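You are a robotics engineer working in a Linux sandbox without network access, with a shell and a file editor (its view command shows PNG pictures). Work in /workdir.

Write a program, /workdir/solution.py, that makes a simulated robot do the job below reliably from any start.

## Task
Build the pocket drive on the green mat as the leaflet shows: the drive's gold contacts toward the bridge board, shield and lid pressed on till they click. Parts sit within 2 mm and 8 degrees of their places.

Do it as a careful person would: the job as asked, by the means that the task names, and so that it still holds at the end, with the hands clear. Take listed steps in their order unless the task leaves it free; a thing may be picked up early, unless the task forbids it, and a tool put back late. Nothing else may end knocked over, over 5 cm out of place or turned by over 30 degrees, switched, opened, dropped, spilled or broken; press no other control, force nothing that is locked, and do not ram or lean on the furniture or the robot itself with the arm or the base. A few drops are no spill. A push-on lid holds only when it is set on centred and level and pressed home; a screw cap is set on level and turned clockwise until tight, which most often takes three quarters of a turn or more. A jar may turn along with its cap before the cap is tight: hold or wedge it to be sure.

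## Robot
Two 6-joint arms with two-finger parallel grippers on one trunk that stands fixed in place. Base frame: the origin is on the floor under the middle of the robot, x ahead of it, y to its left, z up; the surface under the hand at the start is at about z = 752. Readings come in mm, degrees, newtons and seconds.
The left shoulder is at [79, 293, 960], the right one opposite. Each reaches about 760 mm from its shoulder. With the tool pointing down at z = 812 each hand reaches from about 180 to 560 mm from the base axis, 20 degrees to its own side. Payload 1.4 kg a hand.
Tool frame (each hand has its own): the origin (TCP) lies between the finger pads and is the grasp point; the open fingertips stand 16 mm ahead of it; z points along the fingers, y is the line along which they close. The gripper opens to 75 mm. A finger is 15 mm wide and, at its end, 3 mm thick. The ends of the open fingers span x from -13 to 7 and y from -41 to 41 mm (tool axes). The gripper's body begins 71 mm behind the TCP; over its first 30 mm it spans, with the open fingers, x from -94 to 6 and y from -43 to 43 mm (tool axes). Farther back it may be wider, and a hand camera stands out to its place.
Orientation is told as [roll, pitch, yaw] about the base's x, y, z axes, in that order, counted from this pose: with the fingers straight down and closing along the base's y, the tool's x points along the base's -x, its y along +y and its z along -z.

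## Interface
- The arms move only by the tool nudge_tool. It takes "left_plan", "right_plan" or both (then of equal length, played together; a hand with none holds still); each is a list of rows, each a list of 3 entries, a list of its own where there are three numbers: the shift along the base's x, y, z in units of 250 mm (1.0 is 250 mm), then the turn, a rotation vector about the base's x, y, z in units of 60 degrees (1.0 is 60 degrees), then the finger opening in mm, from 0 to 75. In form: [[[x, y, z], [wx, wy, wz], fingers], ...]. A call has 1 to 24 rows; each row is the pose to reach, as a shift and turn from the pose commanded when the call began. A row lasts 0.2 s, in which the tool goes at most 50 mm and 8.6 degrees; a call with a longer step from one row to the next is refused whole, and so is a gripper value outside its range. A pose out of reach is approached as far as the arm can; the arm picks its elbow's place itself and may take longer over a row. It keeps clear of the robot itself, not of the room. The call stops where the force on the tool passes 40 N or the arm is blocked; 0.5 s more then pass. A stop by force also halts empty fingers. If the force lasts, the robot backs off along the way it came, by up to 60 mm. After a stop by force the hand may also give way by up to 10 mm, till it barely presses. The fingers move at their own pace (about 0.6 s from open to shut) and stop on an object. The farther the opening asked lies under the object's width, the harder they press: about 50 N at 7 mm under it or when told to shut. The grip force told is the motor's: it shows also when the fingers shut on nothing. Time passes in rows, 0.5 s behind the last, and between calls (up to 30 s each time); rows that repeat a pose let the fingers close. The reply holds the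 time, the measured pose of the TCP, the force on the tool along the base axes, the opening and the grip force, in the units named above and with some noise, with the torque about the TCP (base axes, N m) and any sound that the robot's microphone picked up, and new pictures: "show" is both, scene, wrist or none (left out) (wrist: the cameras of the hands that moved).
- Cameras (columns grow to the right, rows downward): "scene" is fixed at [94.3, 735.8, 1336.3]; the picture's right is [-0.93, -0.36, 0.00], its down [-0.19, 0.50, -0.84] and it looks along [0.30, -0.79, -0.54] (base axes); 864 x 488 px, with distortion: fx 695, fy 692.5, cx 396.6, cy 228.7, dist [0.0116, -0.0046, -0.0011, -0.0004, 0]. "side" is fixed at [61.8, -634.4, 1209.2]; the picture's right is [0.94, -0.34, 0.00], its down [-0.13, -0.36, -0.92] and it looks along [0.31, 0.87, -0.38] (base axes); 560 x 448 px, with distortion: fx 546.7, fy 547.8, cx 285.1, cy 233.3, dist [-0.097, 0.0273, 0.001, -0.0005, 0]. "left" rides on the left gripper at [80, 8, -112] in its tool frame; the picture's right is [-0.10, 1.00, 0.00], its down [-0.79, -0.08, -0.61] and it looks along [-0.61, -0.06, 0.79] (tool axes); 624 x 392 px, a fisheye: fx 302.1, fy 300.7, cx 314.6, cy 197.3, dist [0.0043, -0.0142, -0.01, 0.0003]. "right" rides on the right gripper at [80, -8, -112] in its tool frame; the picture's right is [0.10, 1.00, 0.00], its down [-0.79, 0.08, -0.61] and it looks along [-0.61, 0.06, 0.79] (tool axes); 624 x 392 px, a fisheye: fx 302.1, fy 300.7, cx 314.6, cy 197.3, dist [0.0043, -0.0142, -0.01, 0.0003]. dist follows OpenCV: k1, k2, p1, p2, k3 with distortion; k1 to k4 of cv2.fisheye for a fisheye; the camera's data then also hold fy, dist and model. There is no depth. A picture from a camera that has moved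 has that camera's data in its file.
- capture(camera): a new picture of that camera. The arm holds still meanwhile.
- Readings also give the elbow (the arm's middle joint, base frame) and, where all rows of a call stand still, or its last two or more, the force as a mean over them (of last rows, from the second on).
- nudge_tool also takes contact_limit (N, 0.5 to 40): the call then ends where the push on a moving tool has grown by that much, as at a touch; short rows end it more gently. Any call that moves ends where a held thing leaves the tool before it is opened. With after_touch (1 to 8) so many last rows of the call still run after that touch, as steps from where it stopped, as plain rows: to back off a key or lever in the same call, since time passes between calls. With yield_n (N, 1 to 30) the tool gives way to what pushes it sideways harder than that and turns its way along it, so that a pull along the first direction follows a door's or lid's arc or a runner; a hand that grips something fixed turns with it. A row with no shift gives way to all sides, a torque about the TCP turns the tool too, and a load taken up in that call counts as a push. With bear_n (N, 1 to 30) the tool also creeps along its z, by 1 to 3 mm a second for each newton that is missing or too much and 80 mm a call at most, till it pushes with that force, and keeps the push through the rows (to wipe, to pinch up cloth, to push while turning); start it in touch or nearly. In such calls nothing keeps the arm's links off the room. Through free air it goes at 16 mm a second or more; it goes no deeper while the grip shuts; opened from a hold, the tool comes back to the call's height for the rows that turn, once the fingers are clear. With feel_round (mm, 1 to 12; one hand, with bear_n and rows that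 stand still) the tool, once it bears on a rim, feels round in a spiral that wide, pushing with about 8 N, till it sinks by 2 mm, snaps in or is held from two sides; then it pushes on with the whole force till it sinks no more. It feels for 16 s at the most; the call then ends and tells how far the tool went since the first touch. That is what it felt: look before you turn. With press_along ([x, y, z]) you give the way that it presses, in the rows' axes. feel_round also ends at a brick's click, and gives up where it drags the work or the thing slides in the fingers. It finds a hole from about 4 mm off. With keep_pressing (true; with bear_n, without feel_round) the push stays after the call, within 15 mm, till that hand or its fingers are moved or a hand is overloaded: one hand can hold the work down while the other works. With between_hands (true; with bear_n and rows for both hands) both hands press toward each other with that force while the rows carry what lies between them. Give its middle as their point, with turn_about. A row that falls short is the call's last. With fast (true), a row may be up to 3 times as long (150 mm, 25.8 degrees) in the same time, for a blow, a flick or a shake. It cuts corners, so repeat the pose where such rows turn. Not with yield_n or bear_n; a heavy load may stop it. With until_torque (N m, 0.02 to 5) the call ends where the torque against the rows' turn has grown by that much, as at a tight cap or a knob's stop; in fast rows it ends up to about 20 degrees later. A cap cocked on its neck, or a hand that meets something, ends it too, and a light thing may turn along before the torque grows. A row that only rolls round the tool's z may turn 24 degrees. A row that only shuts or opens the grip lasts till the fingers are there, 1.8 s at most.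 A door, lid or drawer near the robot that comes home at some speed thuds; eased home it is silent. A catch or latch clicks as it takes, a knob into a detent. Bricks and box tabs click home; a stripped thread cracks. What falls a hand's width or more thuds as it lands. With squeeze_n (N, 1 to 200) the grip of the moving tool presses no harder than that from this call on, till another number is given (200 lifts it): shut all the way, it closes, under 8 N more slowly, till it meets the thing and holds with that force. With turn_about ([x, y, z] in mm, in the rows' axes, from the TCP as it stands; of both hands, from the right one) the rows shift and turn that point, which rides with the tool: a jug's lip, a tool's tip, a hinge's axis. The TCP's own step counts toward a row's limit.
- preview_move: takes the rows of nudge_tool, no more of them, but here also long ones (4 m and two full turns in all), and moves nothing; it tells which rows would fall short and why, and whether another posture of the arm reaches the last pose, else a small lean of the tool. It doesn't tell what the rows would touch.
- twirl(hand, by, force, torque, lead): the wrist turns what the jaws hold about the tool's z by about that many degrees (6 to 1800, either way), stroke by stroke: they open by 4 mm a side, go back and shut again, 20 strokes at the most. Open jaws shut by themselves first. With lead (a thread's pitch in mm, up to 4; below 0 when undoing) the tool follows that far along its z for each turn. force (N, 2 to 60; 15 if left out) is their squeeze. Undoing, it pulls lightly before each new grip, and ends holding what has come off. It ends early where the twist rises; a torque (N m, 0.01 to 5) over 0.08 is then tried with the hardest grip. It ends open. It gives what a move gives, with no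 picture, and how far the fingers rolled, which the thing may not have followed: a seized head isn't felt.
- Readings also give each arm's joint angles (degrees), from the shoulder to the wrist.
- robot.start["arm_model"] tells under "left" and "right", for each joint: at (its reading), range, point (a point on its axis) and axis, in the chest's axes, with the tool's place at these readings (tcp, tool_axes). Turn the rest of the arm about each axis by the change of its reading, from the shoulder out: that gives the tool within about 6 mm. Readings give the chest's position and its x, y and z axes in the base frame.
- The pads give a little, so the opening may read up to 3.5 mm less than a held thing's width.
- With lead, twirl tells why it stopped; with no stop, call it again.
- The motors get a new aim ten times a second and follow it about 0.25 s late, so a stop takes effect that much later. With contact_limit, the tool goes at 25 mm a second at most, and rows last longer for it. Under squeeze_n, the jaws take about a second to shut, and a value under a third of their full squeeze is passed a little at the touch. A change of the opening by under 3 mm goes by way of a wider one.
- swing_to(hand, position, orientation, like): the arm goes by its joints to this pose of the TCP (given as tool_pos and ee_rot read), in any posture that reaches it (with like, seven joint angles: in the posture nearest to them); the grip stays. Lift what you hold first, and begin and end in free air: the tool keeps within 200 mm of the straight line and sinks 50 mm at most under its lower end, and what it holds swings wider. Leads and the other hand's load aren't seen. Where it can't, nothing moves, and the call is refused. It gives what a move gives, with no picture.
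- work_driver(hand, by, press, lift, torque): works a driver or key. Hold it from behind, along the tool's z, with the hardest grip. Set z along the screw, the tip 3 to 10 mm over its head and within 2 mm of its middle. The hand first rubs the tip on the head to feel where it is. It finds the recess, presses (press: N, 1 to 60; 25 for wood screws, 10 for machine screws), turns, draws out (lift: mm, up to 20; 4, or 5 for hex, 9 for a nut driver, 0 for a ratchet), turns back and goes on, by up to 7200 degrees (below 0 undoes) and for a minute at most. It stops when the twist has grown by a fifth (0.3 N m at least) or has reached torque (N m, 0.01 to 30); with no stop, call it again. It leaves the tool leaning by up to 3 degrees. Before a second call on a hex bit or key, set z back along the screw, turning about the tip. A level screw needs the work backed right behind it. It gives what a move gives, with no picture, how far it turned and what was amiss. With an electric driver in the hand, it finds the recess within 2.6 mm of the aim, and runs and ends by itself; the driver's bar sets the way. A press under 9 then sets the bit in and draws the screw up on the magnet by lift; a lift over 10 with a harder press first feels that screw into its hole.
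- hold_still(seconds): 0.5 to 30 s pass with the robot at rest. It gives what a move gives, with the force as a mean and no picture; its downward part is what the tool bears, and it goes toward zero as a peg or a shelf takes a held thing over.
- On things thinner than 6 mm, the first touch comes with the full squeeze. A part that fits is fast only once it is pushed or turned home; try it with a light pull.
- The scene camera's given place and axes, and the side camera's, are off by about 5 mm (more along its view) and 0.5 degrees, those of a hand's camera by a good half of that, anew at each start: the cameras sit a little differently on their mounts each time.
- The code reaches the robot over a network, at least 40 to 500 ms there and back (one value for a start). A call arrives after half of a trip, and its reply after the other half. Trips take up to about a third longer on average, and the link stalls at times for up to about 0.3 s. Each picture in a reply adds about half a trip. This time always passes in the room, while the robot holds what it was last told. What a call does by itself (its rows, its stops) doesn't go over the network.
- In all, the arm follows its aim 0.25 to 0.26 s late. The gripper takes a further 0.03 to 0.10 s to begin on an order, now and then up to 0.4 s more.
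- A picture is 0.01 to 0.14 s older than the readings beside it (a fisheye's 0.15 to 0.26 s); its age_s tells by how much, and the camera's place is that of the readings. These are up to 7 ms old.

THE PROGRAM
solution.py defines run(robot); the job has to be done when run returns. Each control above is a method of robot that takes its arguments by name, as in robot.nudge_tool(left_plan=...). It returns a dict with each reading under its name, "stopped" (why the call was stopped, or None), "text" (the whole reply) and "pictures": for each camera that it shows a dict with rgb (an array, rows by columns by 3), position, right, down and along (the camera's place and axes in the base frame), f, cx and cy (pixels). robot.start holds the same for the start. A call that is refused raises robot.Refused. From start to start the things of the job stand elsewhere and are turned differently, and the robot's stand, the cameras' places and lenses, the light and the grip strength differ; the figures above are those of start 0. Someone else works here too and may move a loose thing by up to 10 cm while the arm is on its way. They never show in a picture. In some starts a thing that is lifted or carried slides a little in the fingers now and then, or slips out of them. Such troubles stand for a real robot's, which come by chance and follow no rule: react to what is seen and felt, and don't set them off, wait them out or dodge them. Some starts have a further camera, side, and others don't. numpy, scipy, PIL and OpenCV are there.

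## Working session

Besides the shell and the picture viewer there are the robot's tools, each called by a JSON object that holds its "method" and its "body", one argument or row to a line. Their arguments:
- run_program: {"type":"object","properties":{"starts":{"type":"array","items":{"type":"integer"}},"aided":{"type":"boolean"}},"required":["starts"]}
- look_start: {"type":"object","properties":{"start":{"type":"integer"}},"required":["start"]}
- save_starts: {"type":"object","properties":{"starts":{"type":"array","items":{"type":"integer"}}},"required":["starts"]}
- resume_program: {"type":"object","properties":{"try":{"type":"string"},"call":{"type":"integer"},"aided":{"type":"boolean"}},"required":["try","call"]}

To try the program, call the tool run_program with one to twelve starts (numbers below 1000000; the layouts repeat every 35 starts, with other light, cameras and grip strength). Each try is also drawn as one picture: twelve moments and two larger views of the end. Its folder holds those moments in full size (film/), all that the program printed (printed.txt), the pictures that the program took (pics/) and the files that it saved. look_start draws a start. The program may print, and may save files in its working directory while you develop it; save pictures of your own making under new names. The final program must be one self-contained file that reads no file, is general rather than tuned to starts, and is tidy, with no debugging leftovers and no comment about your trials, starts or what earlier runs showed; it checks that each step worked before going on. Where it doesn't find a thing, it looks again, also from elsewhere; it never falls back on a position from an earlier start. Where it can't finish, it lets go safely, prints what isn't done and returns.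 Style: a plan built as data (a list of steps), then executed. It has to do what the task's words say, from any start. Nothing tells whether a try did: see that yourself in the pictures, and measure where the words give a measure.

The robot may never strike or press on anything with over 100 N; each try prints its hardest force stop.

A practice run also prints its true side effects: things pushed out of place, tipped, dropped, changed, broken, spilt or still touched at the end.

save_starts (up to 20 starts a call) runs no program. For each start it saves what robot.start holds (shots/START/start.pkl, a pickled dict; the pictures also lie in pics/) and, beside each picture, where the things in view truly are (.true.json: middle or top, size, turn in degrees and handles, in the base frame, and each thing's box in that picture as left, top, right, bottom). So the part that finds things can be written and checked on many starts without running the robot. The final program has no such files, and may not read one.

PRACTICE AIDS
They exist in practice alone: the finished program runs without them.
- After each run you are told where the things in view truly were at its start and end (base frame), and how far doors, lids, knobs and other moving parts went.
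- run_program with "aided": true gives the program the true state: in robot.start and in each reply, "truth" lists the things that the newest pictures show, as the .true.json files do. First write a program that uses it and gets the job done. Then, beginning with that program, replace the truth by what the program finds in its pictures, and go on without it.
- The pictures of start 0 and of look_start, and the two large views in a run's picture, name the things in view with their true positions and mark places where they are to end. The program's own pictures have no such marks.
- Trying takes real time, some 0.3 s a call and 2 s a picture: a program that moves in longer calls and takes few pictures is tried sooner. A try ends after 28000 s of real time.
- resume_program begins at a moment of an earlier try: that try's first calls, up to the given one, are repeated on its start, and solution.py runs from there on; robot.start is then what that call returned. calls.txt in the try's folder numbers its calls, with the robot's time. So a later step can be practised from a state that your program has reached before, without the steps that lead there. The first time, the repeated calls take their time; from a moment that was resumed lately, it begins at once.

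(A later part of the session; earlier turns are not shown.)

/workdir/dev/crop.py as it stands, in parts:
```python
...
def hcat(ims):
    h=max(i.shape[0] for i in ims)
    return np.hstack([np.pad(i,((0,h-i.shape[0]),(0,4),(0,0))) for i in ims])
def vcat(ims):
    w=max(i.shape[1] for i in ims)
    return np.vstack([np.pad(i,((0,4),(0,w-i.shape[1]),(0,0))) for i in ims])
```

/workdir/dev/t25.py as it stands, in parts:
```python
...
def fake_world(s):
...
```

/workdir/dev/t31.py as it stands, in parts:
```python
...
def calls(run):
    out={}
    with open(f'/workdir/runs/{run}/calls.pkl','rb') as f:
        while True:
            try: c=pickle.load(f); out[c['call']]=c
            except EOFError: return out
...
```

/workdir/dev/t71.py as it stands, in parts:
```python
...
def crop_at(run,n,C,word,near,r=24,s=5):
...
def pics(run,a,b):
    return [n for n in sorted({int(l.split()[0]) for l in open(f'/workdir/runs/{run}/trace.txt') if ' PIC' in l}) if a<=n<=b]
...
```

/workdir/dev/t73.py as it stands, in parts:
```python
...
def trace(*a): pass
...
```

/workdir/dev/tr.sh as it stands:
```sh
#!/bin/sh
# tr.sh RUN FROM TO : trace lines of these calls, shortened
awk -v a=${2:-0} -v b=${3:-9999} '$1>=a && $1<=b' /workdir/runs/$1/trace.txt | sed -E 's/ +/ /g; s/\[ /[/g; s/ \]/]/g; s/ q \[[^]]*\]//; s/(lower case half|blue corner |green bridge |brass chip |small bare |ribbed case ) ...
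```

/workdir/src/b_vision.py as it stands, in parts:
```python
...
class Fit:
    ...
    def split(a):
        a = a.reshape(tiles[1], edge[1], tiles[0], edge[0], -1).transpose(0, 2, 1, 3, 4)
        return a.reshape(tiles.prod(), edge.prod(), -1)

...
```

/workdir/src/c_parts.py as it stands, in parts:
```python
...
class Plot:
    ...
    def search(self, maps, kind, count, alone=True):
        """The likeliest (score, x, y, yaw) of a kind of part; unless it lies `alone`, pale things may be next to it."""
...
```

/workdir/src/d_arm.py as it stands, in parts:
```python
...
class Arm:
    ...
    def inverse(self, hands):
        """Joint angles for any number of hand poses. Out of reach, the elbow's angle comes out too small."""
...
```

{"method": "run_program", "body": {
  "starts": [14,0,24,2],
  "aided": true
}}

```text
start 14: the program ran to its end; ended at 1075 s after 361 calls; force stops 0; side effects: none; picture: runs/025_start14/film.png
truly, at the start (base frame, mm): lower case half middle [379.0, 31.0, 758.0], turned 78.0 degrees; blue corner bumper middle [255.0, 260.0, 758.0], turned -110.0 degrees; blue corner bumper middle [293.0, 92.0, 758.0], turned 39.0 degrees; blue corner bumper middle [426.0, -113.0, 758.0], turned 130.0 degrees; blue corner bumper middle [286.0, 285.0, 758.0], turned -14.0 degrees; green bridge board middle [419.0, 221.0, 770.0], turned -96.0 degrees; small bare drive middle [488.0, 215.0, 770.0], turned -96.0 degrees; brass chip shield middle [369.0, 227.0, 769.0], turned -96.0 degrees; ribbed case lid middle [492.0, 33.0, 758.0], turned -89.0 degrees; donor board middle [315.0, -235.0, 770.0], turned -90.0 degrees; board rest middle [315.0, -235.0, 759.0], turned -90.0 degrees; parts board middle [439.0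, 220.0, 761.0], turned -96.0 degrees; head stack middle [325.0, 423.0, 773.0], turned -90.0 degrees; parts board middle [325.0, 470.0, 764.0], turned -90.0 degrees; blue magnet yoke middle [325.0, 486.0, 769.0], turned -90.0 degrees; burnt board middle [500.0, -230.0, 756.0], turned -90.0 degrees
truly, at the end (base frame, mm): lower case half middle [379.0, 31.0, 758.0], turned 78.0 degrees; blue corner bumper middle [255.0, 260.0, 758.0], turned -110.0 degrees; blue corner bumper middle [293.0, 92.0, 758.0], turned 39.0 degrees; blue corner bumper middle [269.0, 144.0, 758.0], turned 60.0 degrees; blue corner bumper middle [296.0, -2.0, 758.0], turned 92.0 degrees; green bridge board middle [478.0, -89.0, 756.0], turned 58.0 degrees; small bare drive middle [488.0, 215.0, 770.0], turned -96.0 degrees; brass chip shield middle [349.0, -76.0, 755.0], turned -150.0 degrees; ribbed case lid middle [492.0, 33.0, 758.0], turned -89.0 degrees; brass thumb screw middle [290.0, -380.0, 773.0], turned -90.0 degrees; screw rest middle [290.0, -380.0, 759.0], turned -90.0 degrees; head stack middle [325.0, 423.0, 773.0], turned -90.0 degrees; blue magnet yoke middle [325.0, 486.0, 769.0], turned -90.0 degrees; donor board middle [315.0, -235.0, 770.0], turned -90.0 degrees; parts board middle [325.0, 470.0, 764.0], turned -90.0 degrees; board rest middle [315.0, -235.0, 759.0], turned -90.0 degrees
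the bridge board is not where it was
the chip shield slipped in the fingers
the left arm fell short of its aim
the left arm fell short of its aim

start 0: the program ran to its end; ended at 1138 s after 424 calls; force stops 0; side effects: none; picture: runs/025_start0/film.png
truly, at the start (base frame, mm): lower case half middle [381.0, -3.0, 758.0], turned -84.0 degrees; blue corner bumper middle [455.0, 75.0, 758.0], turned 170.0 degrees; blue corner bumper middle [414.0, 108.0, 758.0], turned 45.0 degrees; blue corner bumper middle [375.0, 150.0, 758.0], turned -99.0 degrees; blue corner bumper middle [292.0, -11.0, 758.0], turned -88.0 degrees; green bridge board middle [270.0, 246.0, 770.0], turned -91.0 degrees; small bare drive middle [340.0, 245.0, 770.0], turned -91.0 degrees; brass chip shield middle [220.0, 248.0, 769.0], turned -91.0 degrees; ribbed case lid middle [472.0, -73.0, 758.0], turned -83.0 degrees; parts board middle [290.0, 247.0, 761.0], turned -91.0 degrees; donor board middle [265.0, -235.0, 770.0], turned -90.0 degrees; board rest middle [265.0, -235.0, 759.0], turned -90.0 degrees; burnt board middle [450.0, -230.0, 756.0], turned -90.0 degrees; head stack middle [275.0, 423.0, 773.0], turned -90.0 degrees; brass thumb screw middle [240.0, -380.0, 773.0], turned -90.0 degrees; screw rest middle [240.0, -380.0, 759.0], turned -90.0 degrees
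truly, at the end (base frame, mm): lower case half middle [381.0, -3.0, 758.0], turned -84.0 degrees; blue corner bumper middle [455.0, 75.0, 758.0], turned 170.0 degrees; blue corner bumper middle [241.0, -62.0, 758.0], turned 30.0 degrees; blue corner bumper middle [231.0, 24.0, 758.0], turned 58.0 degrees; blue corner bumper middle [292.0, -11.0, 758.0], turned -88.0 degrees; green bridge board middle [239.0, 93.0, 756.0], turned -31.0 degrees; small bare drive middle [340.0, 245.0, 770.0], turned -91.0 degrees; brass chip shield middle [307.0, 95.0, 755.0], turned -29.0 degrees; ribbed case lid middle [472.0, -73.0, 758.0], turned -83.0 degrees; head stack middle [275.0, 423.0, 773.0], turned -90.0 degrees; brass thumb screw middle [240.0, -380.0, 773.0], turned -90.0 degrees; screw rest middle [240.0, -380.0, 759.0], turned -90.0 degrees; blue magnet yoke middle [275.0, 486.0, 769.0], turned -90.0 degrees; parts board middle [275.0, 470.0, 764.0], turned -90.0 degrees; donor board middle [265.0, -235.0, 770.0], turned -90.0 degrees; parts board middle [290.0, 246.0, 761.0], turned -91.0 degrees
the fingers did not close on the bumper as they should
the left arm fell short of its aim
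the right arm fell short of its aim
the right arm fell short of its aim
the right arm fell short of its aim

start 24: the program ran to its end; ended at 736 s after 270 calls; force stops 0; side effects: none; picture: runs/025_start24/film.png
truly, at the start (base frame, mm): lower case half middle [355.0, -60.0, 758.0], turned 29.0 degrees; blue corner bumper middle [290.0, 116.0, 758.0], turned 139.0 degrees; blue corner bumper middle [514.0, 176.0, 758.0], turned -125.0 degrees; blue corner bumper middle [357.0, 136.0, 758.0], turned 46.0 degrees; blue corner bumper middle [454.0, 144.0, 758.0], turned -124.0 degrees; green bridge board middle [460.0, 264.0, 770.0], turned -90.0 degrees; small bare drive middle [530.0, 264.0, 770.0], turned -90.0 degrees; brass chip shield middle [410.0, 264.0, 769.0], turned -90.0 degrees; ribbed case lid middle [488.0, 71.0, 758.0], turned 172.0 degrees; donor board middle [365.0, -235.0, 770.0], turned -90.0 degrees; board rest middle [365.0, -235.0, 759.0], turned -90.0 degrees; parts board middle [480.0, 264.0, 761.0], turned -90.0 degrees; head stack middle [375.0, 423.0, 773.0], turned -90.0 degrees; brass thumb screw middle [340.0, -380.0, 773.0], turned -90.0 degrees; screw rest middle [340.0, -380.0, 759.0], turned -90.0 degrees; parts board middle [375.0, 470.0, 764.0], turned -90.0 degrees
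truly, at the end (base frame, mm): lower case half middle [437.0, -63.0, 758.0], turned 30.0 degrees; blue corner bumper middle [290.0, 116.0, 758.0], turned 139.0 degrees; blue corner bumper middle [387.0, 29.0, 758.0], turned -61.0 degrees; blue corner bumper middle [376.0, 134.0, 758.0], turned -31.0 degrees; blue corner bumper middle [285.0, -8.0, 758.0], turned 147.0 degrees; green bridge board middle [340.0, 196.0, 756.0], turned -2.0 degrees; small bare drive middle [530.0, 264.0, 770.0], turned -90.0 degrees; brass chip shield middle [322.0, 43.0, 755.0], turned -150.0 degrees; ribbed case lid middle [488.0, 71.0, 758.0], turned 172.0 degrees; brass thumb screw middle [340.0, -380.0, 773.0], turned -90.0 degrees; head stack middle [375.0, 423.0, 773.0], turned -90.0 degrees; screw rest middle [340.0, -380.0, 759.0], turned -90.0 degrees; blue magnet yoke middle [375.0, 486.0, 769.0], turned -90.0 degrees; parts board middle [375.0, 470.0, 764.0], turned -90.0 degrees; donor board middle [365.0, -235.0, 770.0], turned -90.0 degrees; silver magnet yoke middle [375.0, 528.0, 771.0], turned -90.0 degrees

start 2: the program ran to its end; ended at 1766 s after 606 calls; force stops 0; side effects: none; picture: runs/025_start2/film.png
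truly, at the start (base frame, mm): lower case half middle [325.0, -59.0, 758.0], turned -136.0 degrees; blue corner bumper middle [313.0, 45.0, 758.0], turned -105.0 degrees; blue corner bumper middle [447.0, -88.0, 758.0], turned -163.0 degrees; blue corner bumper middle [510.0, -70.0, 758.0], turned 24.0 degrees; blue corner bumper middle [228.0, 50.0, 758.0], turned 174.0 degrees; green bridge board middle [331.0, 169.0, 770.0], turned -79.0 degrees; small bare drive middle [400.0, 183.0, 770.0], turned -79.0 degrees; brass chip shield middle [282.0, 160.0, 769.0], turned -79.0 degrees; ribbed case lid middle [462.0, 23.0, 758.0], turned -101.0 degrees; parts board middle [350.0, 173.0, 761.0], turned -79.0 degrees; donor board middle [265.0, -285.0, 770.0], turned -90.0 degrees; board rest middle [265.0, -285.0, 759.0], turned -90.0 degrees; head stack middle [275.0, 373.0, 773.0], turned -90.0 degrees; burnt board middle [450.0, -280.0, 756.0], turned -90.0 degrees; parts board middle [275.0, 420.0, 764.0], turned -90.0 degrees; blue magnet yoke middle [275.0, 436.0, 769.0], turned -90.0 degrees
truly, at the end (base frame, mm): lower case half middle [325.0, -59.0, 758.0], turned -136.0 degrees; blue corner bumper middle [380.0, 60.0, 758.0], turned 29.0 degrees; blue corner bumper middle [249.0, -125.0, 758.0], turned 64.0 degrees; blue corner bumper middle [510.0, -70.0, 758.0], turned 24.0 degrees; blue corner bumper middle [228.0, 50.0, 758.0], turned 174.0 degrees; green bridge board middle [309.0, 51.0, 756.0], turned 8.0 degrees; small bare drive middle [400.0, 183.0, 770.0], turned -79.0 degrees; brass chip shield middle [408.0, -88.0, 755.0], turned 30.0 degrees; ribbed case lid middle [518.0, 80.0, 758.0], turned -103.0 degrees; head stack middle [275.0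, 373.0, 773.0], turned -90.0 degrees; brass thumb screw middle [240.0, -430.0, 773.0], turned -90.0 degrees; blue magnet yoke middle [275.0, 436.0, 769.0], turned -90.0 degrees; parts board middle [275.0, 420.0, 764.0], turned -90.0 degrees; donor board middle [265.0, -285.0, 770.0], turned -90.0 degrees; screw rest middle [240.0, -430.0, 759.0], turned -90.0 degrees; silver magnet yoke middle [275.0, 478.0, 771.0], turned -90.0 degrees
the left arm stopped: stopped in row 18 (left hand): the held thing left the tool; the commanded pos
the left arm fell short of its aim
the left arm fell short of its aim
the fingers did not close on the bumper as they should
```

```bash
cd /workdir/dev && cat > drops.py <<'EOF'
import sys,re,glob,math
for d in sorted(glob.glob(f'/workdir/runs/{sys.argv[1]}*')):
    L=[re.sub(r' +',' ',l.strip()).replace('[ ','[').replace(' ]',']') for l in open(d+'/trace.txt')]; out=[]
    for i,l in enumerate(L):
        n=l.split()[0]
        if 'DROPPED' in l: out.append(f"\n {n} {l.split()[-1]}:")
        elif ' examined ' in l:
            m=re.search(r'examined \D+(\d) (.*) \[([^\]]*)\]$',l); st=[float(x) for x in m[3].split()]
            gs=[(a,sum(map(float,b.split()))/len(b.split())) for a,b in re.findall(r'\((\d) \[([^\]]*)\]',m[2])]
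            tr=re.findall(r'(in )?(-?[\d.]+),(-?[\d.]+) y-?\d+ t(\d+)',L[i+1]) if ' truth ' in L[i+1] else []
            t=min(tr,key=lambda t:math.dist(st[:2],(float(t[1]),float(t[2]))),default=None)
            out.append(f"{n}:{m[1]}(" + ' '.join(f'{a}={b:.2f}'.replace('0.','.') for a,b in gs[:3]) + (f")t{t[3]}"+('!%.0fmm'%math.dist(st[:2],(float(t[1]),float(t[2]))) if math.dist(st[:2],(float(t[1]),float(t[2])))>3 else '') if t else ')?'))
        elif ' gauged ' in l: out.append('G'+l.split('gauged')[1].strip())
        elif 'TROUBLE' in l: out.append(f'[{n} '+l.split('TROUBLE the')[-1][:28]+']')
        elif 'GATHERED' in l: out.append('ok' if l.endswith('()') else 'FAIL')
    print(d[-12:],*out)
EOF
python drops.py 025
```

```text
s/025_start0 
 23 shield: 30:0(0=.47 1=.66)t180 ok 
 39 bumper: 45:1(1=.39 0=.52 2=.57)t90 G() 0 60:1(1=.40 2=.52 0=.53)t90 G(12.17 11.57) 1 100:0(0=.36 2=.48 1=.54)t0 G(12.00 11.90) 0 ok 
 130 shield: 135:0(2=.28 0=.29 1=.63)t0 ok 
 143 bumper: 150:2(2=.40 0=.54 1=.56)t90 G(11.45 12.00) 2 185:2(2=.39 0=.42 1=.51)t90 G(11.35 12.00) 2 224:0(0=.64 2=.70 1=.71)t1!67mm [228  fingers did not close on th] 237:0(0=.31 1=.39 2=.46)t0 G() 0 [238  left arm fell short of its ] 254:0(0=.29 2=.37 1=.61)t0 G() 0 [256  right arm fell short of its] 262:0(0=.27 1=.39 2=.42)t0 G() 0 [264  right arm fell short of its] 268:0(0=.30 2=.39 1=.47)t0 G() 0 284:0(0=.41 2=.44 1=.45)t0 G(12.10 12.00) 0 ok 
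 318 board: 325:0(0=.31 1=.81)t0 ok 
 337 bumper: 344:4(4=.41 3=.54 3=.55)t133 358:3(3=.37 3=.37 3=.38)t90 376:0(0=.35 1=.42 2=.43)t0 G(12.10 11.90) 0 ok 
 405 shield: 412:2(2=.29 0=.41)t0 [416  right arm fell short of its] 422:0(0=.28 2=.28 1=.70)t0 ok
/025_start14 
 17 shield: 21:0(0=.36)t0 ok 
 29 bumper: 34:0(0=.31 1=.47 2=.50)t0!3mm G(12.40 12.00) 0 ok 
 62 shield: 73:2(2=.35 0=.44 1=.85)t180!4mm 91:1(1=.41 2=.53)t90 99:1(1=.52)t90 113:0(2=.31 0=.34 1=.69)t0 ok 
 121 bumper: 128:4(4=.38 2=.61 3=.61)t133 146:3(3=.35 3=.35 3=.36)t90 163:3(3=.33 3=.35 3=.36)t90 177:0(0=.33 2=.47 1=.49)t0 G(12.00 12.10) 0 ok [200  bridge board is not where i] 204:0(0=.25 2=.56 1=.68)t0 
 214 board: 218:0(0=.29 1=.55 2=.88)t0 ok 
 226 bumper: 233:2(2=.30 1=.41 0=.46)t90 G(11.30 11.90) 2 270:0(0=.39 2=.42 1=.61)t0 G(12.10 12.10) 0 ok 
 299 shield: 305:2(2=.38 0=.54 1=.87)t180 322:1(1=.46)t90 [332  chip shield slipped in the ] 339:2(2=.27 0=.30 1=.71)t0 [343  left arm fell short of its ] 349:2(2=.27 0=.27 1=.68)t0 [353  left arm fell short of its ] 359:0(0=.23 2=.28 1=.63)t0 ok
s/025_start2 [22  left arm stopped: stopped i] 30:2(2=.31 0=.47 1=.74)t180 44:2(2=.36 0=.52 1=.81)t180 66:1(1=.45 2=.64)t90 [68  left arm fell short of its ] 75:1(1=.39 2=.66 0=.77)t90!3mm 91:1(1=.40)t90 109:0(2=.30 0=.34 1=.70)t0 
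 120 shield: 126:2(2=.43 0=.59 1=.86)t180 142:1(1=.48 2=.62)t90 160:1(1=.51 2=.68)t90 175:0(2=.32 0=.35 1=.69)t0 ok 
 187 bumper: 194:0(0=.40 2=.41 1=.45)t0 [196  left arm fell short of its ] 203:0(0=.31 2=.33 1=.36)t0 G(12.00 11.80) 0 ok 
 238 shield: 243:0(2=.30 0=.33 1=.66)t0 ok 
 254 bumper: 260:4(4=.30 3=.52 0=.52)t133 [264  fingers did not close on th] 271:2(2=.33 0=.46 1=.53)t90 G(11.60 12.30) 2 304:2(2=.32 0=.46 1=.62)t90 G(11.40 11.90) 2 342:0(0=.34 2=.50 1=.50)t0 G(11.90 12.10) 0 ok 
 374 board: 379:0(0=.34 1=.67)t0 ok 
 387 bumper: 394:2(2=.39 0=.52 1=.56)t90 G(11.60 12.10) 2 427:2(2=.31 0=.40 1=.51)t90 G(11.40 12.20) 2 464:0(0=.37 1=.50 2=.52)t0 G(11.90 11.90) 0 ok 
 497 shield: 502:1(1=.31 2=.64)t90 519:2(2=.40 0=.58 1=.86)t152!4mm 534:1(1=.46 2=.83)t90 548:2(2=.35 0=.55 1=.79)t152!4mm 572:1(1=.43 2=.71)t90 587:1(1=.33 2=.63)t90 604:0(2=.31 0=.33 1=.64)t0 ok
/025_start24 
 24 shield: 28:0(0=.36 2=.41 1=.77)t0 ok 
 38 bumper: 44:4(4=.32 0=.59 1=.63)t133 57:3(3=.35 3=.36 3=.37)t90 69:0(0=.36 1=.42 2=.49)t0 G(12.20 12.20) 0 ok 
 99 shield: 104:0(0=.33 2=.34 1=.63)t0 ok 
 114 bumper: 119:2(2=.29 0=.39 1=.46)t90 G(11.00 12.50) 2 157:0(0=.34 1=.46 2=.54)t0 G(12.00 12.20) 0 ok 
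 185 board: 190:0(0=.36 1=.48 2=.82)t0 ok 
 199 bumper: 204:0(0=.30 1=.45 2=.47)t0 G(12.00 12.00) 0 ok 
 233 shield: 238:2(2=.27 0=.43 1=.66)t180 253:1(1=.47)t90 268:0(2=.29 0=.35 1=.71)t0 ok
```

```bash
cd /workdir/dev && cat > t74.py <<'EOF'
from t71 import *
CASES=[('025_start0',30),('025_start14',73),('025_start14',305),('025_start2',30),('025_start2',519),('025_start2',548),('025_start0',135),('025_start0',412),('025_start14',339),('025_start24',268),('025_start14',91),('025_start2',502)]
if __name__=='__main__':
    ims=[]
    for run,n in CASES:
        C=calls(run); tr=[t for t in C[n]['reply']['truth'] if 'shield' in t['name']][0]
        x=[crop_at(run,k,C,'shield',tr['centre'][:2],r=24,s=4) for k in pics(run,n-8,n)[-3:]]
        ims.append(hcat([i if i is not None else np.zeros((192,192,3),np.uint8) for i in x]))
    cv2.imwrite('/workdir/view/s1.png',vcat([hcat(ims[i:i+2]) for i in range(0,len(ims),2)]))
EOF
python t74.py
```

```text
Traceback (most recent call last):
  File "/workdir/dev/t74.py", line 6, in <module>
    C=calls(run); tr=[t for t in C[n]['reply']['truth'] if 'shield' in t['name']][0]
                     ~~~~~~~~~~~~~~~~~~~~~~~~~~~~~~~~~~~~~~~~~~~~~~~~~~~~~~~~~~~~^^^
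IndexError: list index out of range
```

View /workdir/view/s1.png

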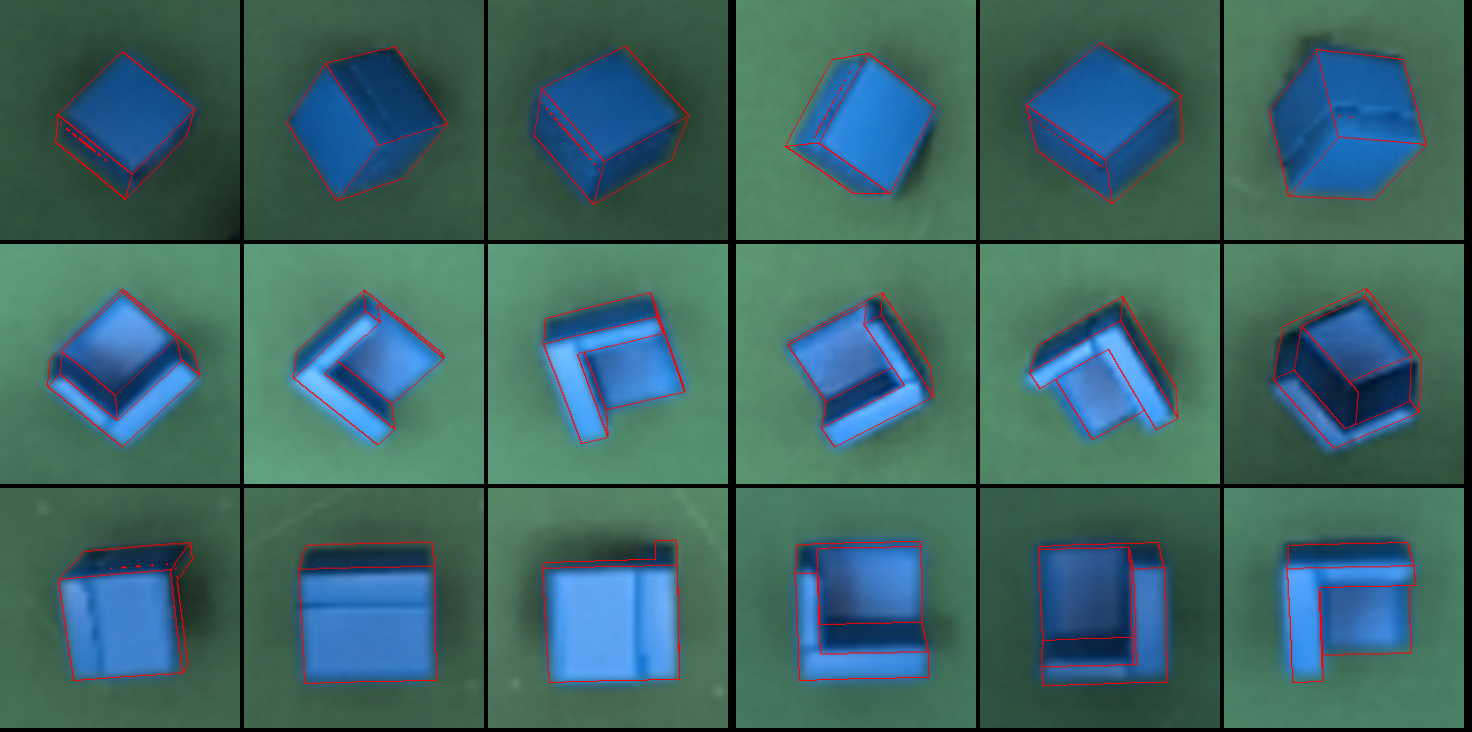

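```bash
cd /workdir/dev && cat > t74.py <<'EOF'
from t71 import *
CASES=[('025_start0',30),('025_start14',73),('025_start14',305),('025_start2',30),('025_start2',519),('025_start2',548),('025_start0',135),('025_start0',412),('025_start14',339),('025_start24',268),('025_start14',91),('025_start2',502)]
def shield_at(C,n):
    return next(t for k in range(n,0,-1) for t in C[k]['reply'].get('truth') or [] if 'shield' in t['name'])
if __name__=='__main__':
    ims=[]
    for run,n in CASES:
        C=calls(run); tr=shield_at(C,n)
        x=[crop_at(run,k,C,'shield',tr['centre'][:2],r=24,s=4) for k in pics(run,n-8,n)[-3:]]
        ims.append(hcat([i if i is not None else np.zeros((192,192,3),np.uint8) for i in x]))
    cv2.imwrite('/workdir/view/s1.png',vcat([hcat(ims[i:i+2]) for i in range(0,len(ims),2)]))
EOF
python t74.py
```

```text
(no output)
```

View /workdir/view/s1.png

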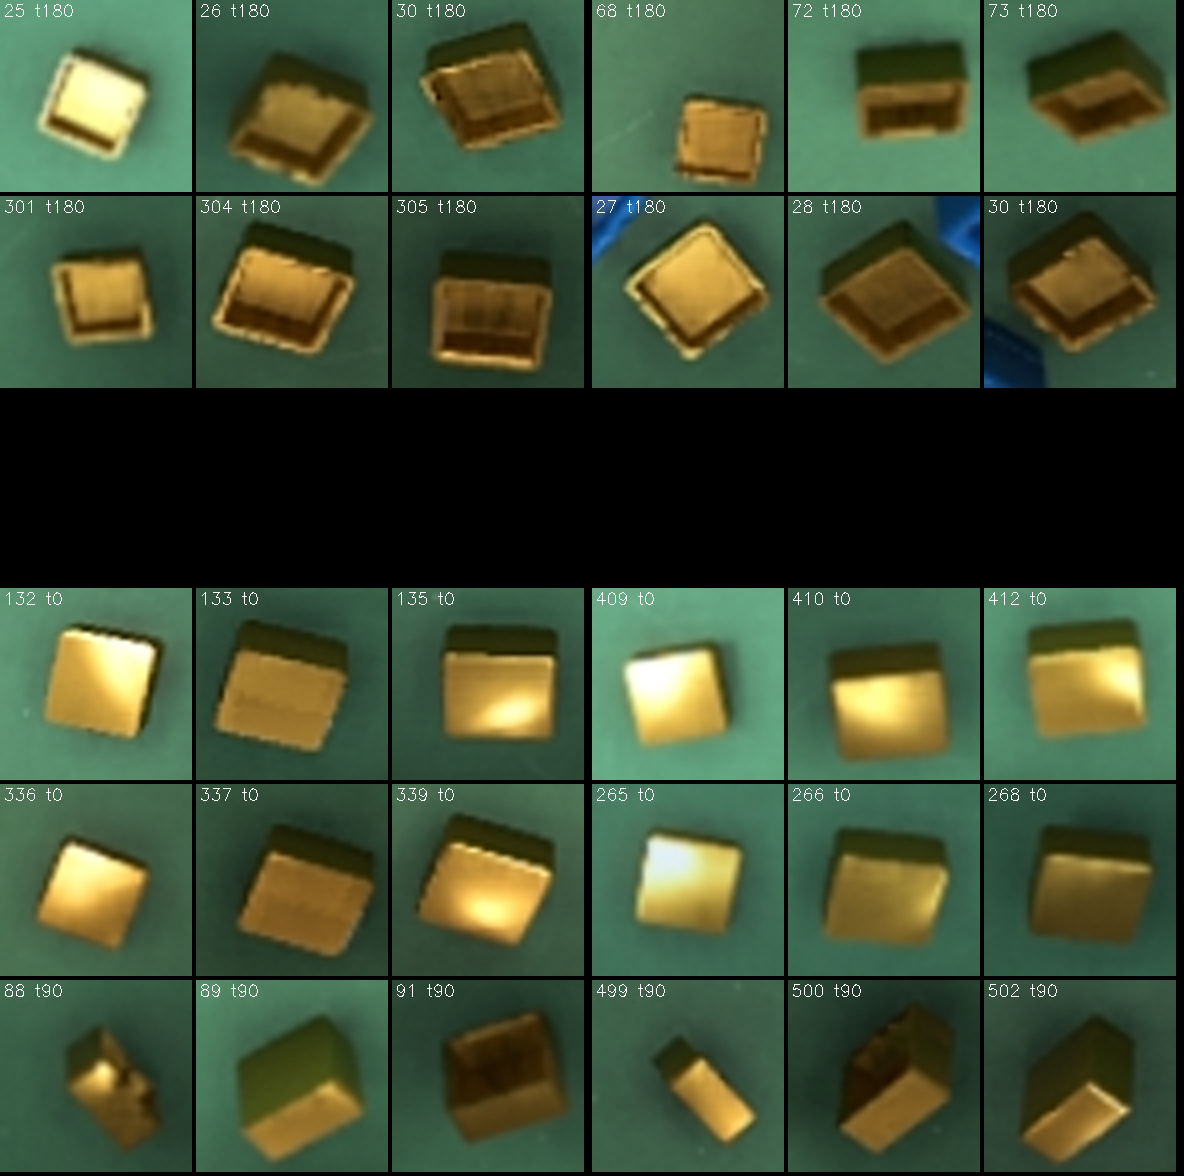

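```bash
cd /workdir/dev && V='update|view|search|identify|tips|pick|truth|held' W=175 ./tr.sh 025_start0 172 183; echo; V='update|view|search|identify|tips|pick|truth|held' W=175 ./tr.sh 025_start2 291 300; echo; for r in 0 14 2; do grep -B3 "fell short" ../runs/025_start$r/trace.txt | grep "reach" | sed -E 's/ +/ /g; s/\[ /[/g; s/ F \[[^]]*\]//' | cut -c1-260; done
```

```text
172 . r 462.70 [243.7 -72.3 773. 61.8] miss [-0.1 -1. -0.8] F [0.1 0.4 -2.3] w 25.10 0.00 
172 gauged (11.45 12.00) 2
172 move right bumper [3.5 0. 5.5 0. 0. 0.] [310. -86. 752. 0. 0. -60.] 12.68 False
173 . r 467.00 [244.9 -72.2 779.5 61.9] miss [1. -0.9 1.5] F [-0.6 0. 1.] w 74.70 0.00 PIC 
174 . r 469.60 [244.8 -71. 778.8 61.8] miss [1. 0.3 0.8] F [0.9 0.4 0.6] w 28.00 1.40 
175 . r 471.40 [243.6 -72. 758.3 61.9] miss [0.4 -0.4 1.7] F [-0.7 -0.3 0.9] w 24.90 0.10 
176 . r 472.60 [243.6 -72.5 757.7 61.7] miss [0.4 -0.9 1.1] F [1.2 1.7 3.2] w 12.00 27.30 
176 gripped [-0.45 0.13 0.23 -0.08 0.11 -0.03] 12.00 13.00
177 . r 473.80 [243.3 -73.1 769.6 61.6] miss [0.1 -1.7 -1.] F [-0.2 0.1 0.2] w 12.00 27.40 PIC 
178 . r 479.40 [311.6 -89.5 779.4 -60.1] miss [0.4 -1. 1.5] F [0.4 -0.6 1.2] w 11.90 27.40 PIC 
179 . r 481.40 [310.6 -89.3 756.8 -60.1] miss [-0.6 -1. 2.7] F [-1.1 -2.9 10.7] w 11.90 27.00 
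180 . r 483.00 [311. -89.3 755.8 -60.1] miss [-0.3 -1. -0.1] F [0.4 -0.4 1.1] w 21.00 0.00 
181 . r 484.00 [311.1 -88.7 772.2 -60.1] miss [-0.1 -0.7 -1.7] F [0. -0.7 -0.9] w 21.00 0.10 
182 . r 488.60 [332.8 -67.1 810.7 30.1] miss [-0.4 -0.8 1.7] F [0.6 -0.7 0.6] w 75.10 0.00 PIC 
183 . r 495.30 [294. -65.7 789. 119.9] miss [1. -0.6 0.6] F [-0.6 -0.2 1.3] w 75.10 0.10 PIC 

291 . l 882.10 [326.9 63. 772.5 -9.1] miss [-1.4 -2.1 -0.5] F [1.2 -2.2 -0.3] w 25.00 0.10 
291 gauged (11.60 12.30) 2
291 move left bumper [3.5 0. 5.5 0. 0. 0.] [374. 68. 752. 0. 0. -30.] 10.89 False
292 . l 886.50 [328.2 65. 780.4 -9.] miss [-0. -0.3 3.1] F [-0.5 1.4 0.4] w 75.10 0.10 PIC 
293 . l 889.80 [326.7 64.6 778.9 -9.3] miss [-0.9 -0.6 1.7] F [0.6 -0.3 0.4] w 24.80 0.10 
294 . l 891.90 [326.9 63.9 757.7 -9.9] miss [-0.6 -1.3 2.1] F [-0.3 0.6 1.3] w 24.80 0.00 
295 . l 893.70 [326.2 64.2 757. -9.7] miss [-1.4 -1. 1.4] F [0.1 -0.1 0.] w 12.10 29.00 
295 gripped [-0.95 0.06 -0.51 0.13 0.03 -0.11] 12.10 13.00
296 . l 895.00 [325.7 64. 769. -9.8] miss [-1.8 -1. -0.6] F [0.2 -0.3 -0.7] w 12.10 28.80 PIC 
297 . l 898.30 [377.2 66.4 781.7 -30.] miss [-0.3 -0.9 4.7] F [0.3 -1. 0.6] w 12.10 29.10 PIC 
298 . l 900.40 [377.3 66.1 756.1 -30.1] miss [-0.1 -1.2 4.7] F [-0.9 2.1 3.2] w 12.10 29.10 
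299 . l 902.20 [377.5 65.6 756.3 -30.1] miss [0.1 -1.6 3.1] F [-1.5 2.6 0.] w 22.10 0.00 
300 . l 903.40 [376. 66. 770.8 -30.2] miss [-1.4 -1. -0.5] F [0.1 0. -1.3] w 22.10 0.10 

238 . l 636.00 [204. 13.3 807. -86.6] miss [1.3 0.9 -10.2] w 75.00 0.10 q [50 28 109 45 58 -37] left hand out of reach, approached as far as the arm can: row 1 (row 1: the arm would meet the robot's body; short by 6.0 mm and 0.0 degrees)
255 . r 684.70 [193.6 48.3 801.1 111.4] miss [-6.9 10.6 23.5] w 74.80 0.10 q [60 49 75 71 64 -54] PIC right hand out of reach, approached as far as the arm can: row 2 (row 2: the arm would meet the robot's body; short by 5.0 mm and 10.0 degrees)
256 . r 685.60 [193.4 48.4 801.1 111.4] miss [-8.3 11.5 22.5] w 74.80 0.10 q [60 49 75 71 64 -54] PIC right hand out of reach, approached as far as the arm can: row 1 (row 1: the arm would meet the robot's body; short by 5.0 mm and 7.0 degrees)
263 . r 702.80 [193.4 50.8 804.1 114.2] miss [-8.1 13.5 25.6] w 74.80 0.00 q [60 49 74 72 64 -56] PIC right hand out of reach, approached as far as the arm can: row 1 (row 1: the arm would meet the robot's body; short by 5.0 mm and 7.0 degrees)
264 . r 703.80 [193.4 50.8 804.1 114.2] miss [-8.1 13.5 25.6] w 74.80 0.10 q [60 49 74 72 64 -56] PIC right hand out of reach, approached as far as the arm can: row 1 (row 1: the arm would meet the robot's body; short by 5.0 mm and 7.0 degrees)
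415 . r 1108.80 [341.3 51.9 804.1 142.7] miss [20.4 -35.4 10.1] w 74.70 0.00 q [40 64 48 87 51 -108] right hand out of reach, approached as far as the arm can: row 21 (row 21: joint 4 at its end (1 is at the shoulder); short by 34.0 mm and 8.0 degrees)
416 . r 1109.60 [339.8 51.8 808.9 142.6] miss [19.6 -33.9 34.9] w 74.70 0.00 q [40 63 48 88 50 -108] PIC right hand out of reach, approached as far as the arm can: row 1 (row 1: joint 4 at its end (1 is at the shoulder); short by 10.0 mm and 0.0 degrees)
342 . l 1012.40 [411.7 -88.8 847.8 -152.8] miss [49.7 -19.8 0.1] w 75.10 0.00 q [40 59 45 74 48 -115] left hand out of reach, approached as far as the arm can: row 22 (row 22: joint 4 at its end (1 is at the shoulder); short by 11.0 mm and 3.0 degrees)
343 . l 1013.80 [413.2 -90.7 853. -153.1] miss [50.6 -22.1 86.3] w 75.10 0.10 q [40 59 44 74 48 -115] PIC left hand out of reach, approached as far as the arm can: row 3 (row 3: joint 4 at its end (1 is at the shoulder); short by 29.0 mm and 8.0 degrees)
352 . l 1046.10 [424.5 193.2 894.1 -79.5] miss [31.2 296.3 35.1] w 75.10 0.10 q [11 38 71 80 65 -71] left hand out of reach, approached as far as the arm can: row 13 (row 13: joint 4 at its end (1 is at the shoulder); short by 16.0 mm and 5.0 degrees)
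353 . l 1047.50 [430.1 135.4 883.2 -95.7] miss [74.6 213.1 104.7] w 75.10 0.00 q [19 42 67 79 62 -80] PIC left hand out of reach, approached as far as the arm can: row 3 (row 3: joint 4 at its end (1 is at the shoulder); short by 30.0 mm and 8.0 degrees)
68 . l 223.60 [216.9 -89.5 826.7 -119.3] miss [-97.2 -496.7 -101. ] w 74.80 0.10 q [62 21 115 11 56 -47] left hand out of reach, approached as far as the arm can: row 2 (row 2: the arm would meet the robot's body; short by 6.0 mm and 0.0 degrees)
196 . l 630.70 [217.1 -74.9 831.2 -119.5] miss [-96.5 -480.2 -97.7] w 74.90 0.00 q [60 18 119 11 55 -49] left hand out of reach, approached as far as the arm can: row 3 (row 3: the arm would meet the robot's body; short by 27.0 mm and 0.0 degrees)
```

```bash
cd /workdir/dev && cat > t75.py <<'EOF'
from t25 import *
from t31 import calls
w=fake_world(14)
for run,n in (('025_start14',342),('025_start14',352),('025_start0',415)):
    C=calls(run); a=next(a for a in w.arms if a.name==C[n]['arm']); prev=next(C[k] for k in range(n-1,0,-1) if C[k]['arm']==a.name)
    print(run,n,prev['call'],prev['aim'][:3,3],a.inverse(prev['aim']),'->',C[n]['aim'][:3,3],a.inverse(C[n]['aim']),'read',a.inverse(C[n]['read']),C[n]['reply'][a.name+'_joint angles'])
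    print('   next',C[n+1]['aim'][:3,3],a.inverse(C[n+1]['aim']))
print(w.robot.start['arm_model']['left'].keys() if isinstance(w.robot.start['arm_model']['left'],dict) else '')
m=w.robot.start['arm_model']['left']; print([j['range'] for j in m['joints']] if 'joints' in m else m)
EOF
python t75.py; V='update|view|search|identify|tips|pick|truth|held' W=200 ./tr.sh 025_start14 339 343
```

```text
025_start14 342 325 [300. 380. 949.] [-15.73   5.09 102.68  72.23  90.   -15.73] -> [352.13 -88.52 858.63] [  41.51   61.04   41.99   88.31   46.31 -115.97] read [  39.96   59.26   44.8    74.31   47.61 -114.67] [40.0, 59.2, 0.0, 44.8, 74.3, 47.7, -114.7]
   next [352.72 -88.04 778.01] [  41.44   64.65   53.46   73.17   46.38 -116.02]
025_start14 352 348 [300. 380. 949.] [-15.73   5.09 102.68  72.23  90.   -15.73] -> [ 391.62 -109.02  856.6 ] [  43.16   75.44   13.76  104.51   55.27 -116.73] read [ 11.46  38.26  71.08  80.21  65.29 -71.27] [11.4, 38.2, 0.0, 71.2, 80.2, 65.3, -71.3]
   next [352.8  -87.33 778.01] [  41.35   64.09   54.56   72.25   46.25 -115.42]
025_start0 415 408 [ 300. -380.  949.] [-15.73   5.09 102.68  72.23  90.   -15.73] -> [322.84  82.5  798.35] [  43.87   71.03   37.46   92.22   47.47 -114.08] read [  40.07   63.94   47.82   87.5    50.63 -108.1 ] [40.1, 63.8, 0.0, 48.1, 87.3, 50.6, -108.0]
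   next [322.17  80.87 778.28] [  43.68   71.17   41.86   87.63   47.2  -114.02]
dict_keys(['at', 'range', 'point', 'axis', 'slides', 'tcp', 'tool_axes'])
{'at': [13.49, 10.39, 0.0, 85.83, 83.47, 90.29, 13.29], 'range': [[-148.0, 173.0], [-88.0, 118.0], [0.0, 0.0], [2.0, 175.0], [-88.0, 88.0], [2.0, 178.0], [-118.0, 118.0]], 'point': [[60.0, 300.0, -40.9], [79.4, 295.3, 0.0], [79.4, 295.3, 0.0], [125.7, 284.2, 259.7], [368.9, 225.9, 292.8], [407.7, 216.6, 219.0], [369.5, 226.0, 183.5]], 'axis': [[0.0, 0.0, -1.0], [0.2332, 0.9724, 0.0], [0.0, 0.0, 0.0], [0.2332, 0.9724, 0.0], [0.2332, 0.9724, 0.0], [0.9724, -0.2332, 0.0055], [-0.0065, -0.0037, 1.0]], 'slides': [False, False, False, False, False, False, False], 'tcp': [326.4, 226.6, 52.2], 'tool_axes': [[-1.0, 0.0033, -0.0065], [0.0033, 1.0, 0.0037], [0.0065, 0.0037, -1.0]]}
339 . r 1000.10 [326. -63.9 789.6 135.1] miss [0.5 -0.7 0.2] F [-0.7 0.2 0.1] w 74.90 0.10 PIC 
339 examined chip shield 2 ((2 [0.27 0.2 0.35]) (0 [0.36 0.22 0.31]) (1 [0.62 0.81 0.7])) [350.45 -76. 752. 0. -0. 29.59]
339 move left chip shield [0. 0. 6.16 70.33 -0. 165.69] [336. -82. 758.99 -99.53 -26.67 -118.62] 35.96 False
340 . r 1002.10 [326.6 -64. 799.1 135.1] miss [0.8 -0.6 -2.1] F [2.1 0.9 -1.2] w 74.90 0.10 
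341 . r 1007.20 [302. -380.1 947. 2.4] miss [1.3 1. -1.3] F [1.1 -0.5 -0.1] w 74.90 0.10 
342 . l 1012.40 [411.7 -88.8 847.8 -152.8] miss [49.7 -19.8 0.1] F [-7.5 3.2 -2.1] w 75.10 0.00 left hand out of reach, approached as far as the arm can: row 22 (row 22: joint 4 at its end (1 is at th
343 . l 1013.80 [413.2 -90.7 853. -153.1] miss [50.6 -22.1 86.3] F [0.4 -1.9 -3.1] w 75.10 0.10 PIC left hand out of reach, approached as far as the arm can: row 3 (row 3: joint 4 at its end (1 is at 
343 TROUBLE the left arm fell short of its aim
```

```bash
cd /workdir/dev && V='update|tips|held|view|\. [lr] ' W=175 ./tr.sh 025_start0 212 226 | sed -E 's/\([-0-9. ]+\) \[/[/' | head -50; echo; V='tips|view|search' W=175 ./tr.sh 025_start14 199 200;  echo; V='update|tips|view|search|pick' W=175 ./tr.sh 025_start14 326 333
```

```text
213 gripped [-0.07 0.12 -0.31 0.1 0.03 -0.03] 12.00 13.00
219 search bumper [249. 107. 752.] True (0.38 1.00 True)
219 search bumper [249. 107. 752.] True (0.59 1.00 True)
219 search bumper [249. 107. 752.] True (0.47 1.00 True)
219 search bumper [249. 107. 752.] True (0.73 1.00 True)
219 search bumper [249. 107. 752.] True (0.73 1.00 True)
224 examined bumper 0 ((0 [0.38 0.55 1.]) (2 [0.47 0.64 1.]) (1 [0.6 0.53 1.]) (3 [0.65 0.78 1.])) [247.8 106.49 752. 0. -0. 62.86]
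224 truth bumper 455,75 y170 t0 z0 | bumper 414,108 y45 t0 z0 | bumper 211,50 y104 t1 z0 | bumper 292,-11 y-88 t0 z0
224 move left bumper [0. 3.5 4.9 -0. -0. -90.] [247.8 106.49 752. 0. 0. 62.86] 2.49 False
225 not measured bumper (0.81 1.00 False)
225 pick bumper [247.8 106.49 752. 0. 0. 62.86] moved 0.00 0.00 doubt 0.59
225 truth bumper 455,75 y170 t0 z0 | bumper 414,108 y45 t0 z0 | bumper 196,32 y100 t0 z0 | bumper 292,-11 y-88 t0 z0

199 . r 598.30 [301.3 -380.8 946.3 1.8] miss [0.3 -0.4 -1.6] F [1.3 -0.7 0.] w 24.90 0.00 
200 . l 604.00 [413.4 217.8 793.8 -95.9] miss [0.5 0.1 1.9] F [-0.1 -0.2 1.9] w 74.90 0.00 PIC 
200 update drive [0.21 -0.11 -0.61 0.32 0.36 0.18] 3.76 0.18 0.89
200 not measured bridge board (0.50 1.00 True)
200 TROUBLE the bridge board is not where it was

326 . r 961.20 [343.1 -87.6 776.1 30.2] miss [-1. -0.7 0.5] F [-1.6 -0.3 1.4] w 75.00 0.10 PIC 
326 truth shield 352,-81 y121 t90 z0
327 . r 963.90 [343.8 -87.1 775.9 29.9] miss [-0.2 -0.1 0.2] F [0.8 -0.5 0.3] w 26.70 0.00 
328 . r 966.30 [354.6 -81.9 758.5 30.2] miss [-0. -0.1 0.5] F [-1.7 -0.1 1.2] w 26.70 0.00 
329 . r 967.90 [354.5 -81.7 758.3 30.] miss [-0.1 0.1 0.3] F [-0.4 0.4 0.7] w 13.70 30.70 
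329 gripped [0.87 -0.08 -0.32 -0.18 -0.13 -0.05] 13.70 14.20
330 . r 969.30 [354.8 -81.3 770.2 30.] miss [0.2 0.3 -1.7] F [-0.7 0.3 -1.2] w 13.70 30.90 PIC 
330 held chip shield [-3.98 -0.06 0. -0. -0. -0.58] 0.18 0.51
331 . r 974.90 [351.2 -80.7 780.6 119.8] miss [-0.7 0.4 1.6] F [0.2 -0.3 1.] w 13.60 30.20 PIC 
331 held chip shield [-3.19 -0.13 0. 0. -0. 0.03] 0.52 0.51
332 . r 977.20 [353.3 -82.4 761.1 120.1] miss [1.4 -1.1 4.5] F [0.2 0.1 4.4] w 8.00 0.30 
332 TROUBLE the chip shield slipped in the fingers
333 . r 978.20 [353.3 -83.1 762.4 120.1] miss [1.4 -1.8 5.8] F [0.7 -0.8 0.4] w 0.00 0.10 stopped in row 1 (right hand): the held thing left the tool; the commanded pose is no
```

```bash
cd /workdir/dev && V='update|tips|held|view|search|examined|not meas|pick' W=170 ./tr.sh 025_start0 214 225; grep -E "^21[0-3] move" ../runs/025_start0/trace.txt | cut -c1-150; S=3 C=2 python show.py 025_start14 200 200p
```

```text
214 . r 561.50 [312.6 -89.5 769.6 121.] miss [0.3 -0.1 -1.3] F [0.3 0.3 -0.6] w 12.00 27.90 PIC 
215 . r 565.70 [246.7 108.7 778.4 150.1] miss [2.9 -0. 0.9] F [-0.5 -0.3 1.2] w 12.00 27.30 PIC 
216 . r 567.60 [243.5 108.3 756.6 149.9] miss [1.3 -0.5 2.8] F [-0.7 -1.2 2.3] w 12.00 27.50 
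217 . r 569.20 [242.6 108.8 756.5 149.9] miss [0.3 -0. 0.5] F [-1.9 -2.1 0.8] w 21.30 0.00 
218 . r 570.30 [242.7 108.4 771.9 149.7] miss [0.5 -0.7 -2.1] F [-1.3 -1.4 -1.] w 21.30 0.10 
219 . r 575.20 [232.9 116.3 801.6 60.1] miss [-0.5 -0.2 2.6] F [-0.7 -0.1 1.4] w 74.80 0.10 PIC 
220 . r 582.30 [230.6 110.8 792.5 149.9] miss [1.1 -0.8 0.5] F [0.3 0. 0.5] w 74.80 0.10 PIC 
221 . r 584.10 [230.8 110.5 801.8 149.8] miss [1.4 -1.2 -2.2] F [0.5 0.9 -0.7] w 74.80 0.10 
222 . r 589.50 [301.2 -385.6 949.8 0.7] miss [1.6 -0.3 0.5] F [2.6 -0.6 0.9] w 74.80 0.00 
223 . l 594.60 [239.2 92.7 823.5 -105.3] miss [0.3 -0. 1.1] F [0.2 0.7 2.] w 74.90 0.10 
224 . l 596.00 [238.3 93.4 791.4 -105.2] miss [-0.6 0.4 1.2] F [-0.7 0.5 0.1] w 74.90 0.10 PIC 
224 truth bumper 455,75 y170 t0 z0 | bumper 414,108 y45 t0 z0 | bumper 211,50 y104 t1 z0 | bumper 292,-11 y-88 t0 z0
224 move left bumper [0. 3.5 4.9 -0. -0. -90.] [247.8 106.49 752. 0. 0. 62.86] 2.49 False
225 . l 602.20 [244.2 106.8 778.9 -27.4] miss [-0.8 -0.7 1.5] F [0.2 0.8 1.] w 74.90 0.00 PIC 
225 truth bumper 455,75 y170 t0 z0 | bumper 414,108 y45 t0 z0 | bumper 196,32 y100 t0 z0 | bumper 292,-11 y-88 t0 z0
```

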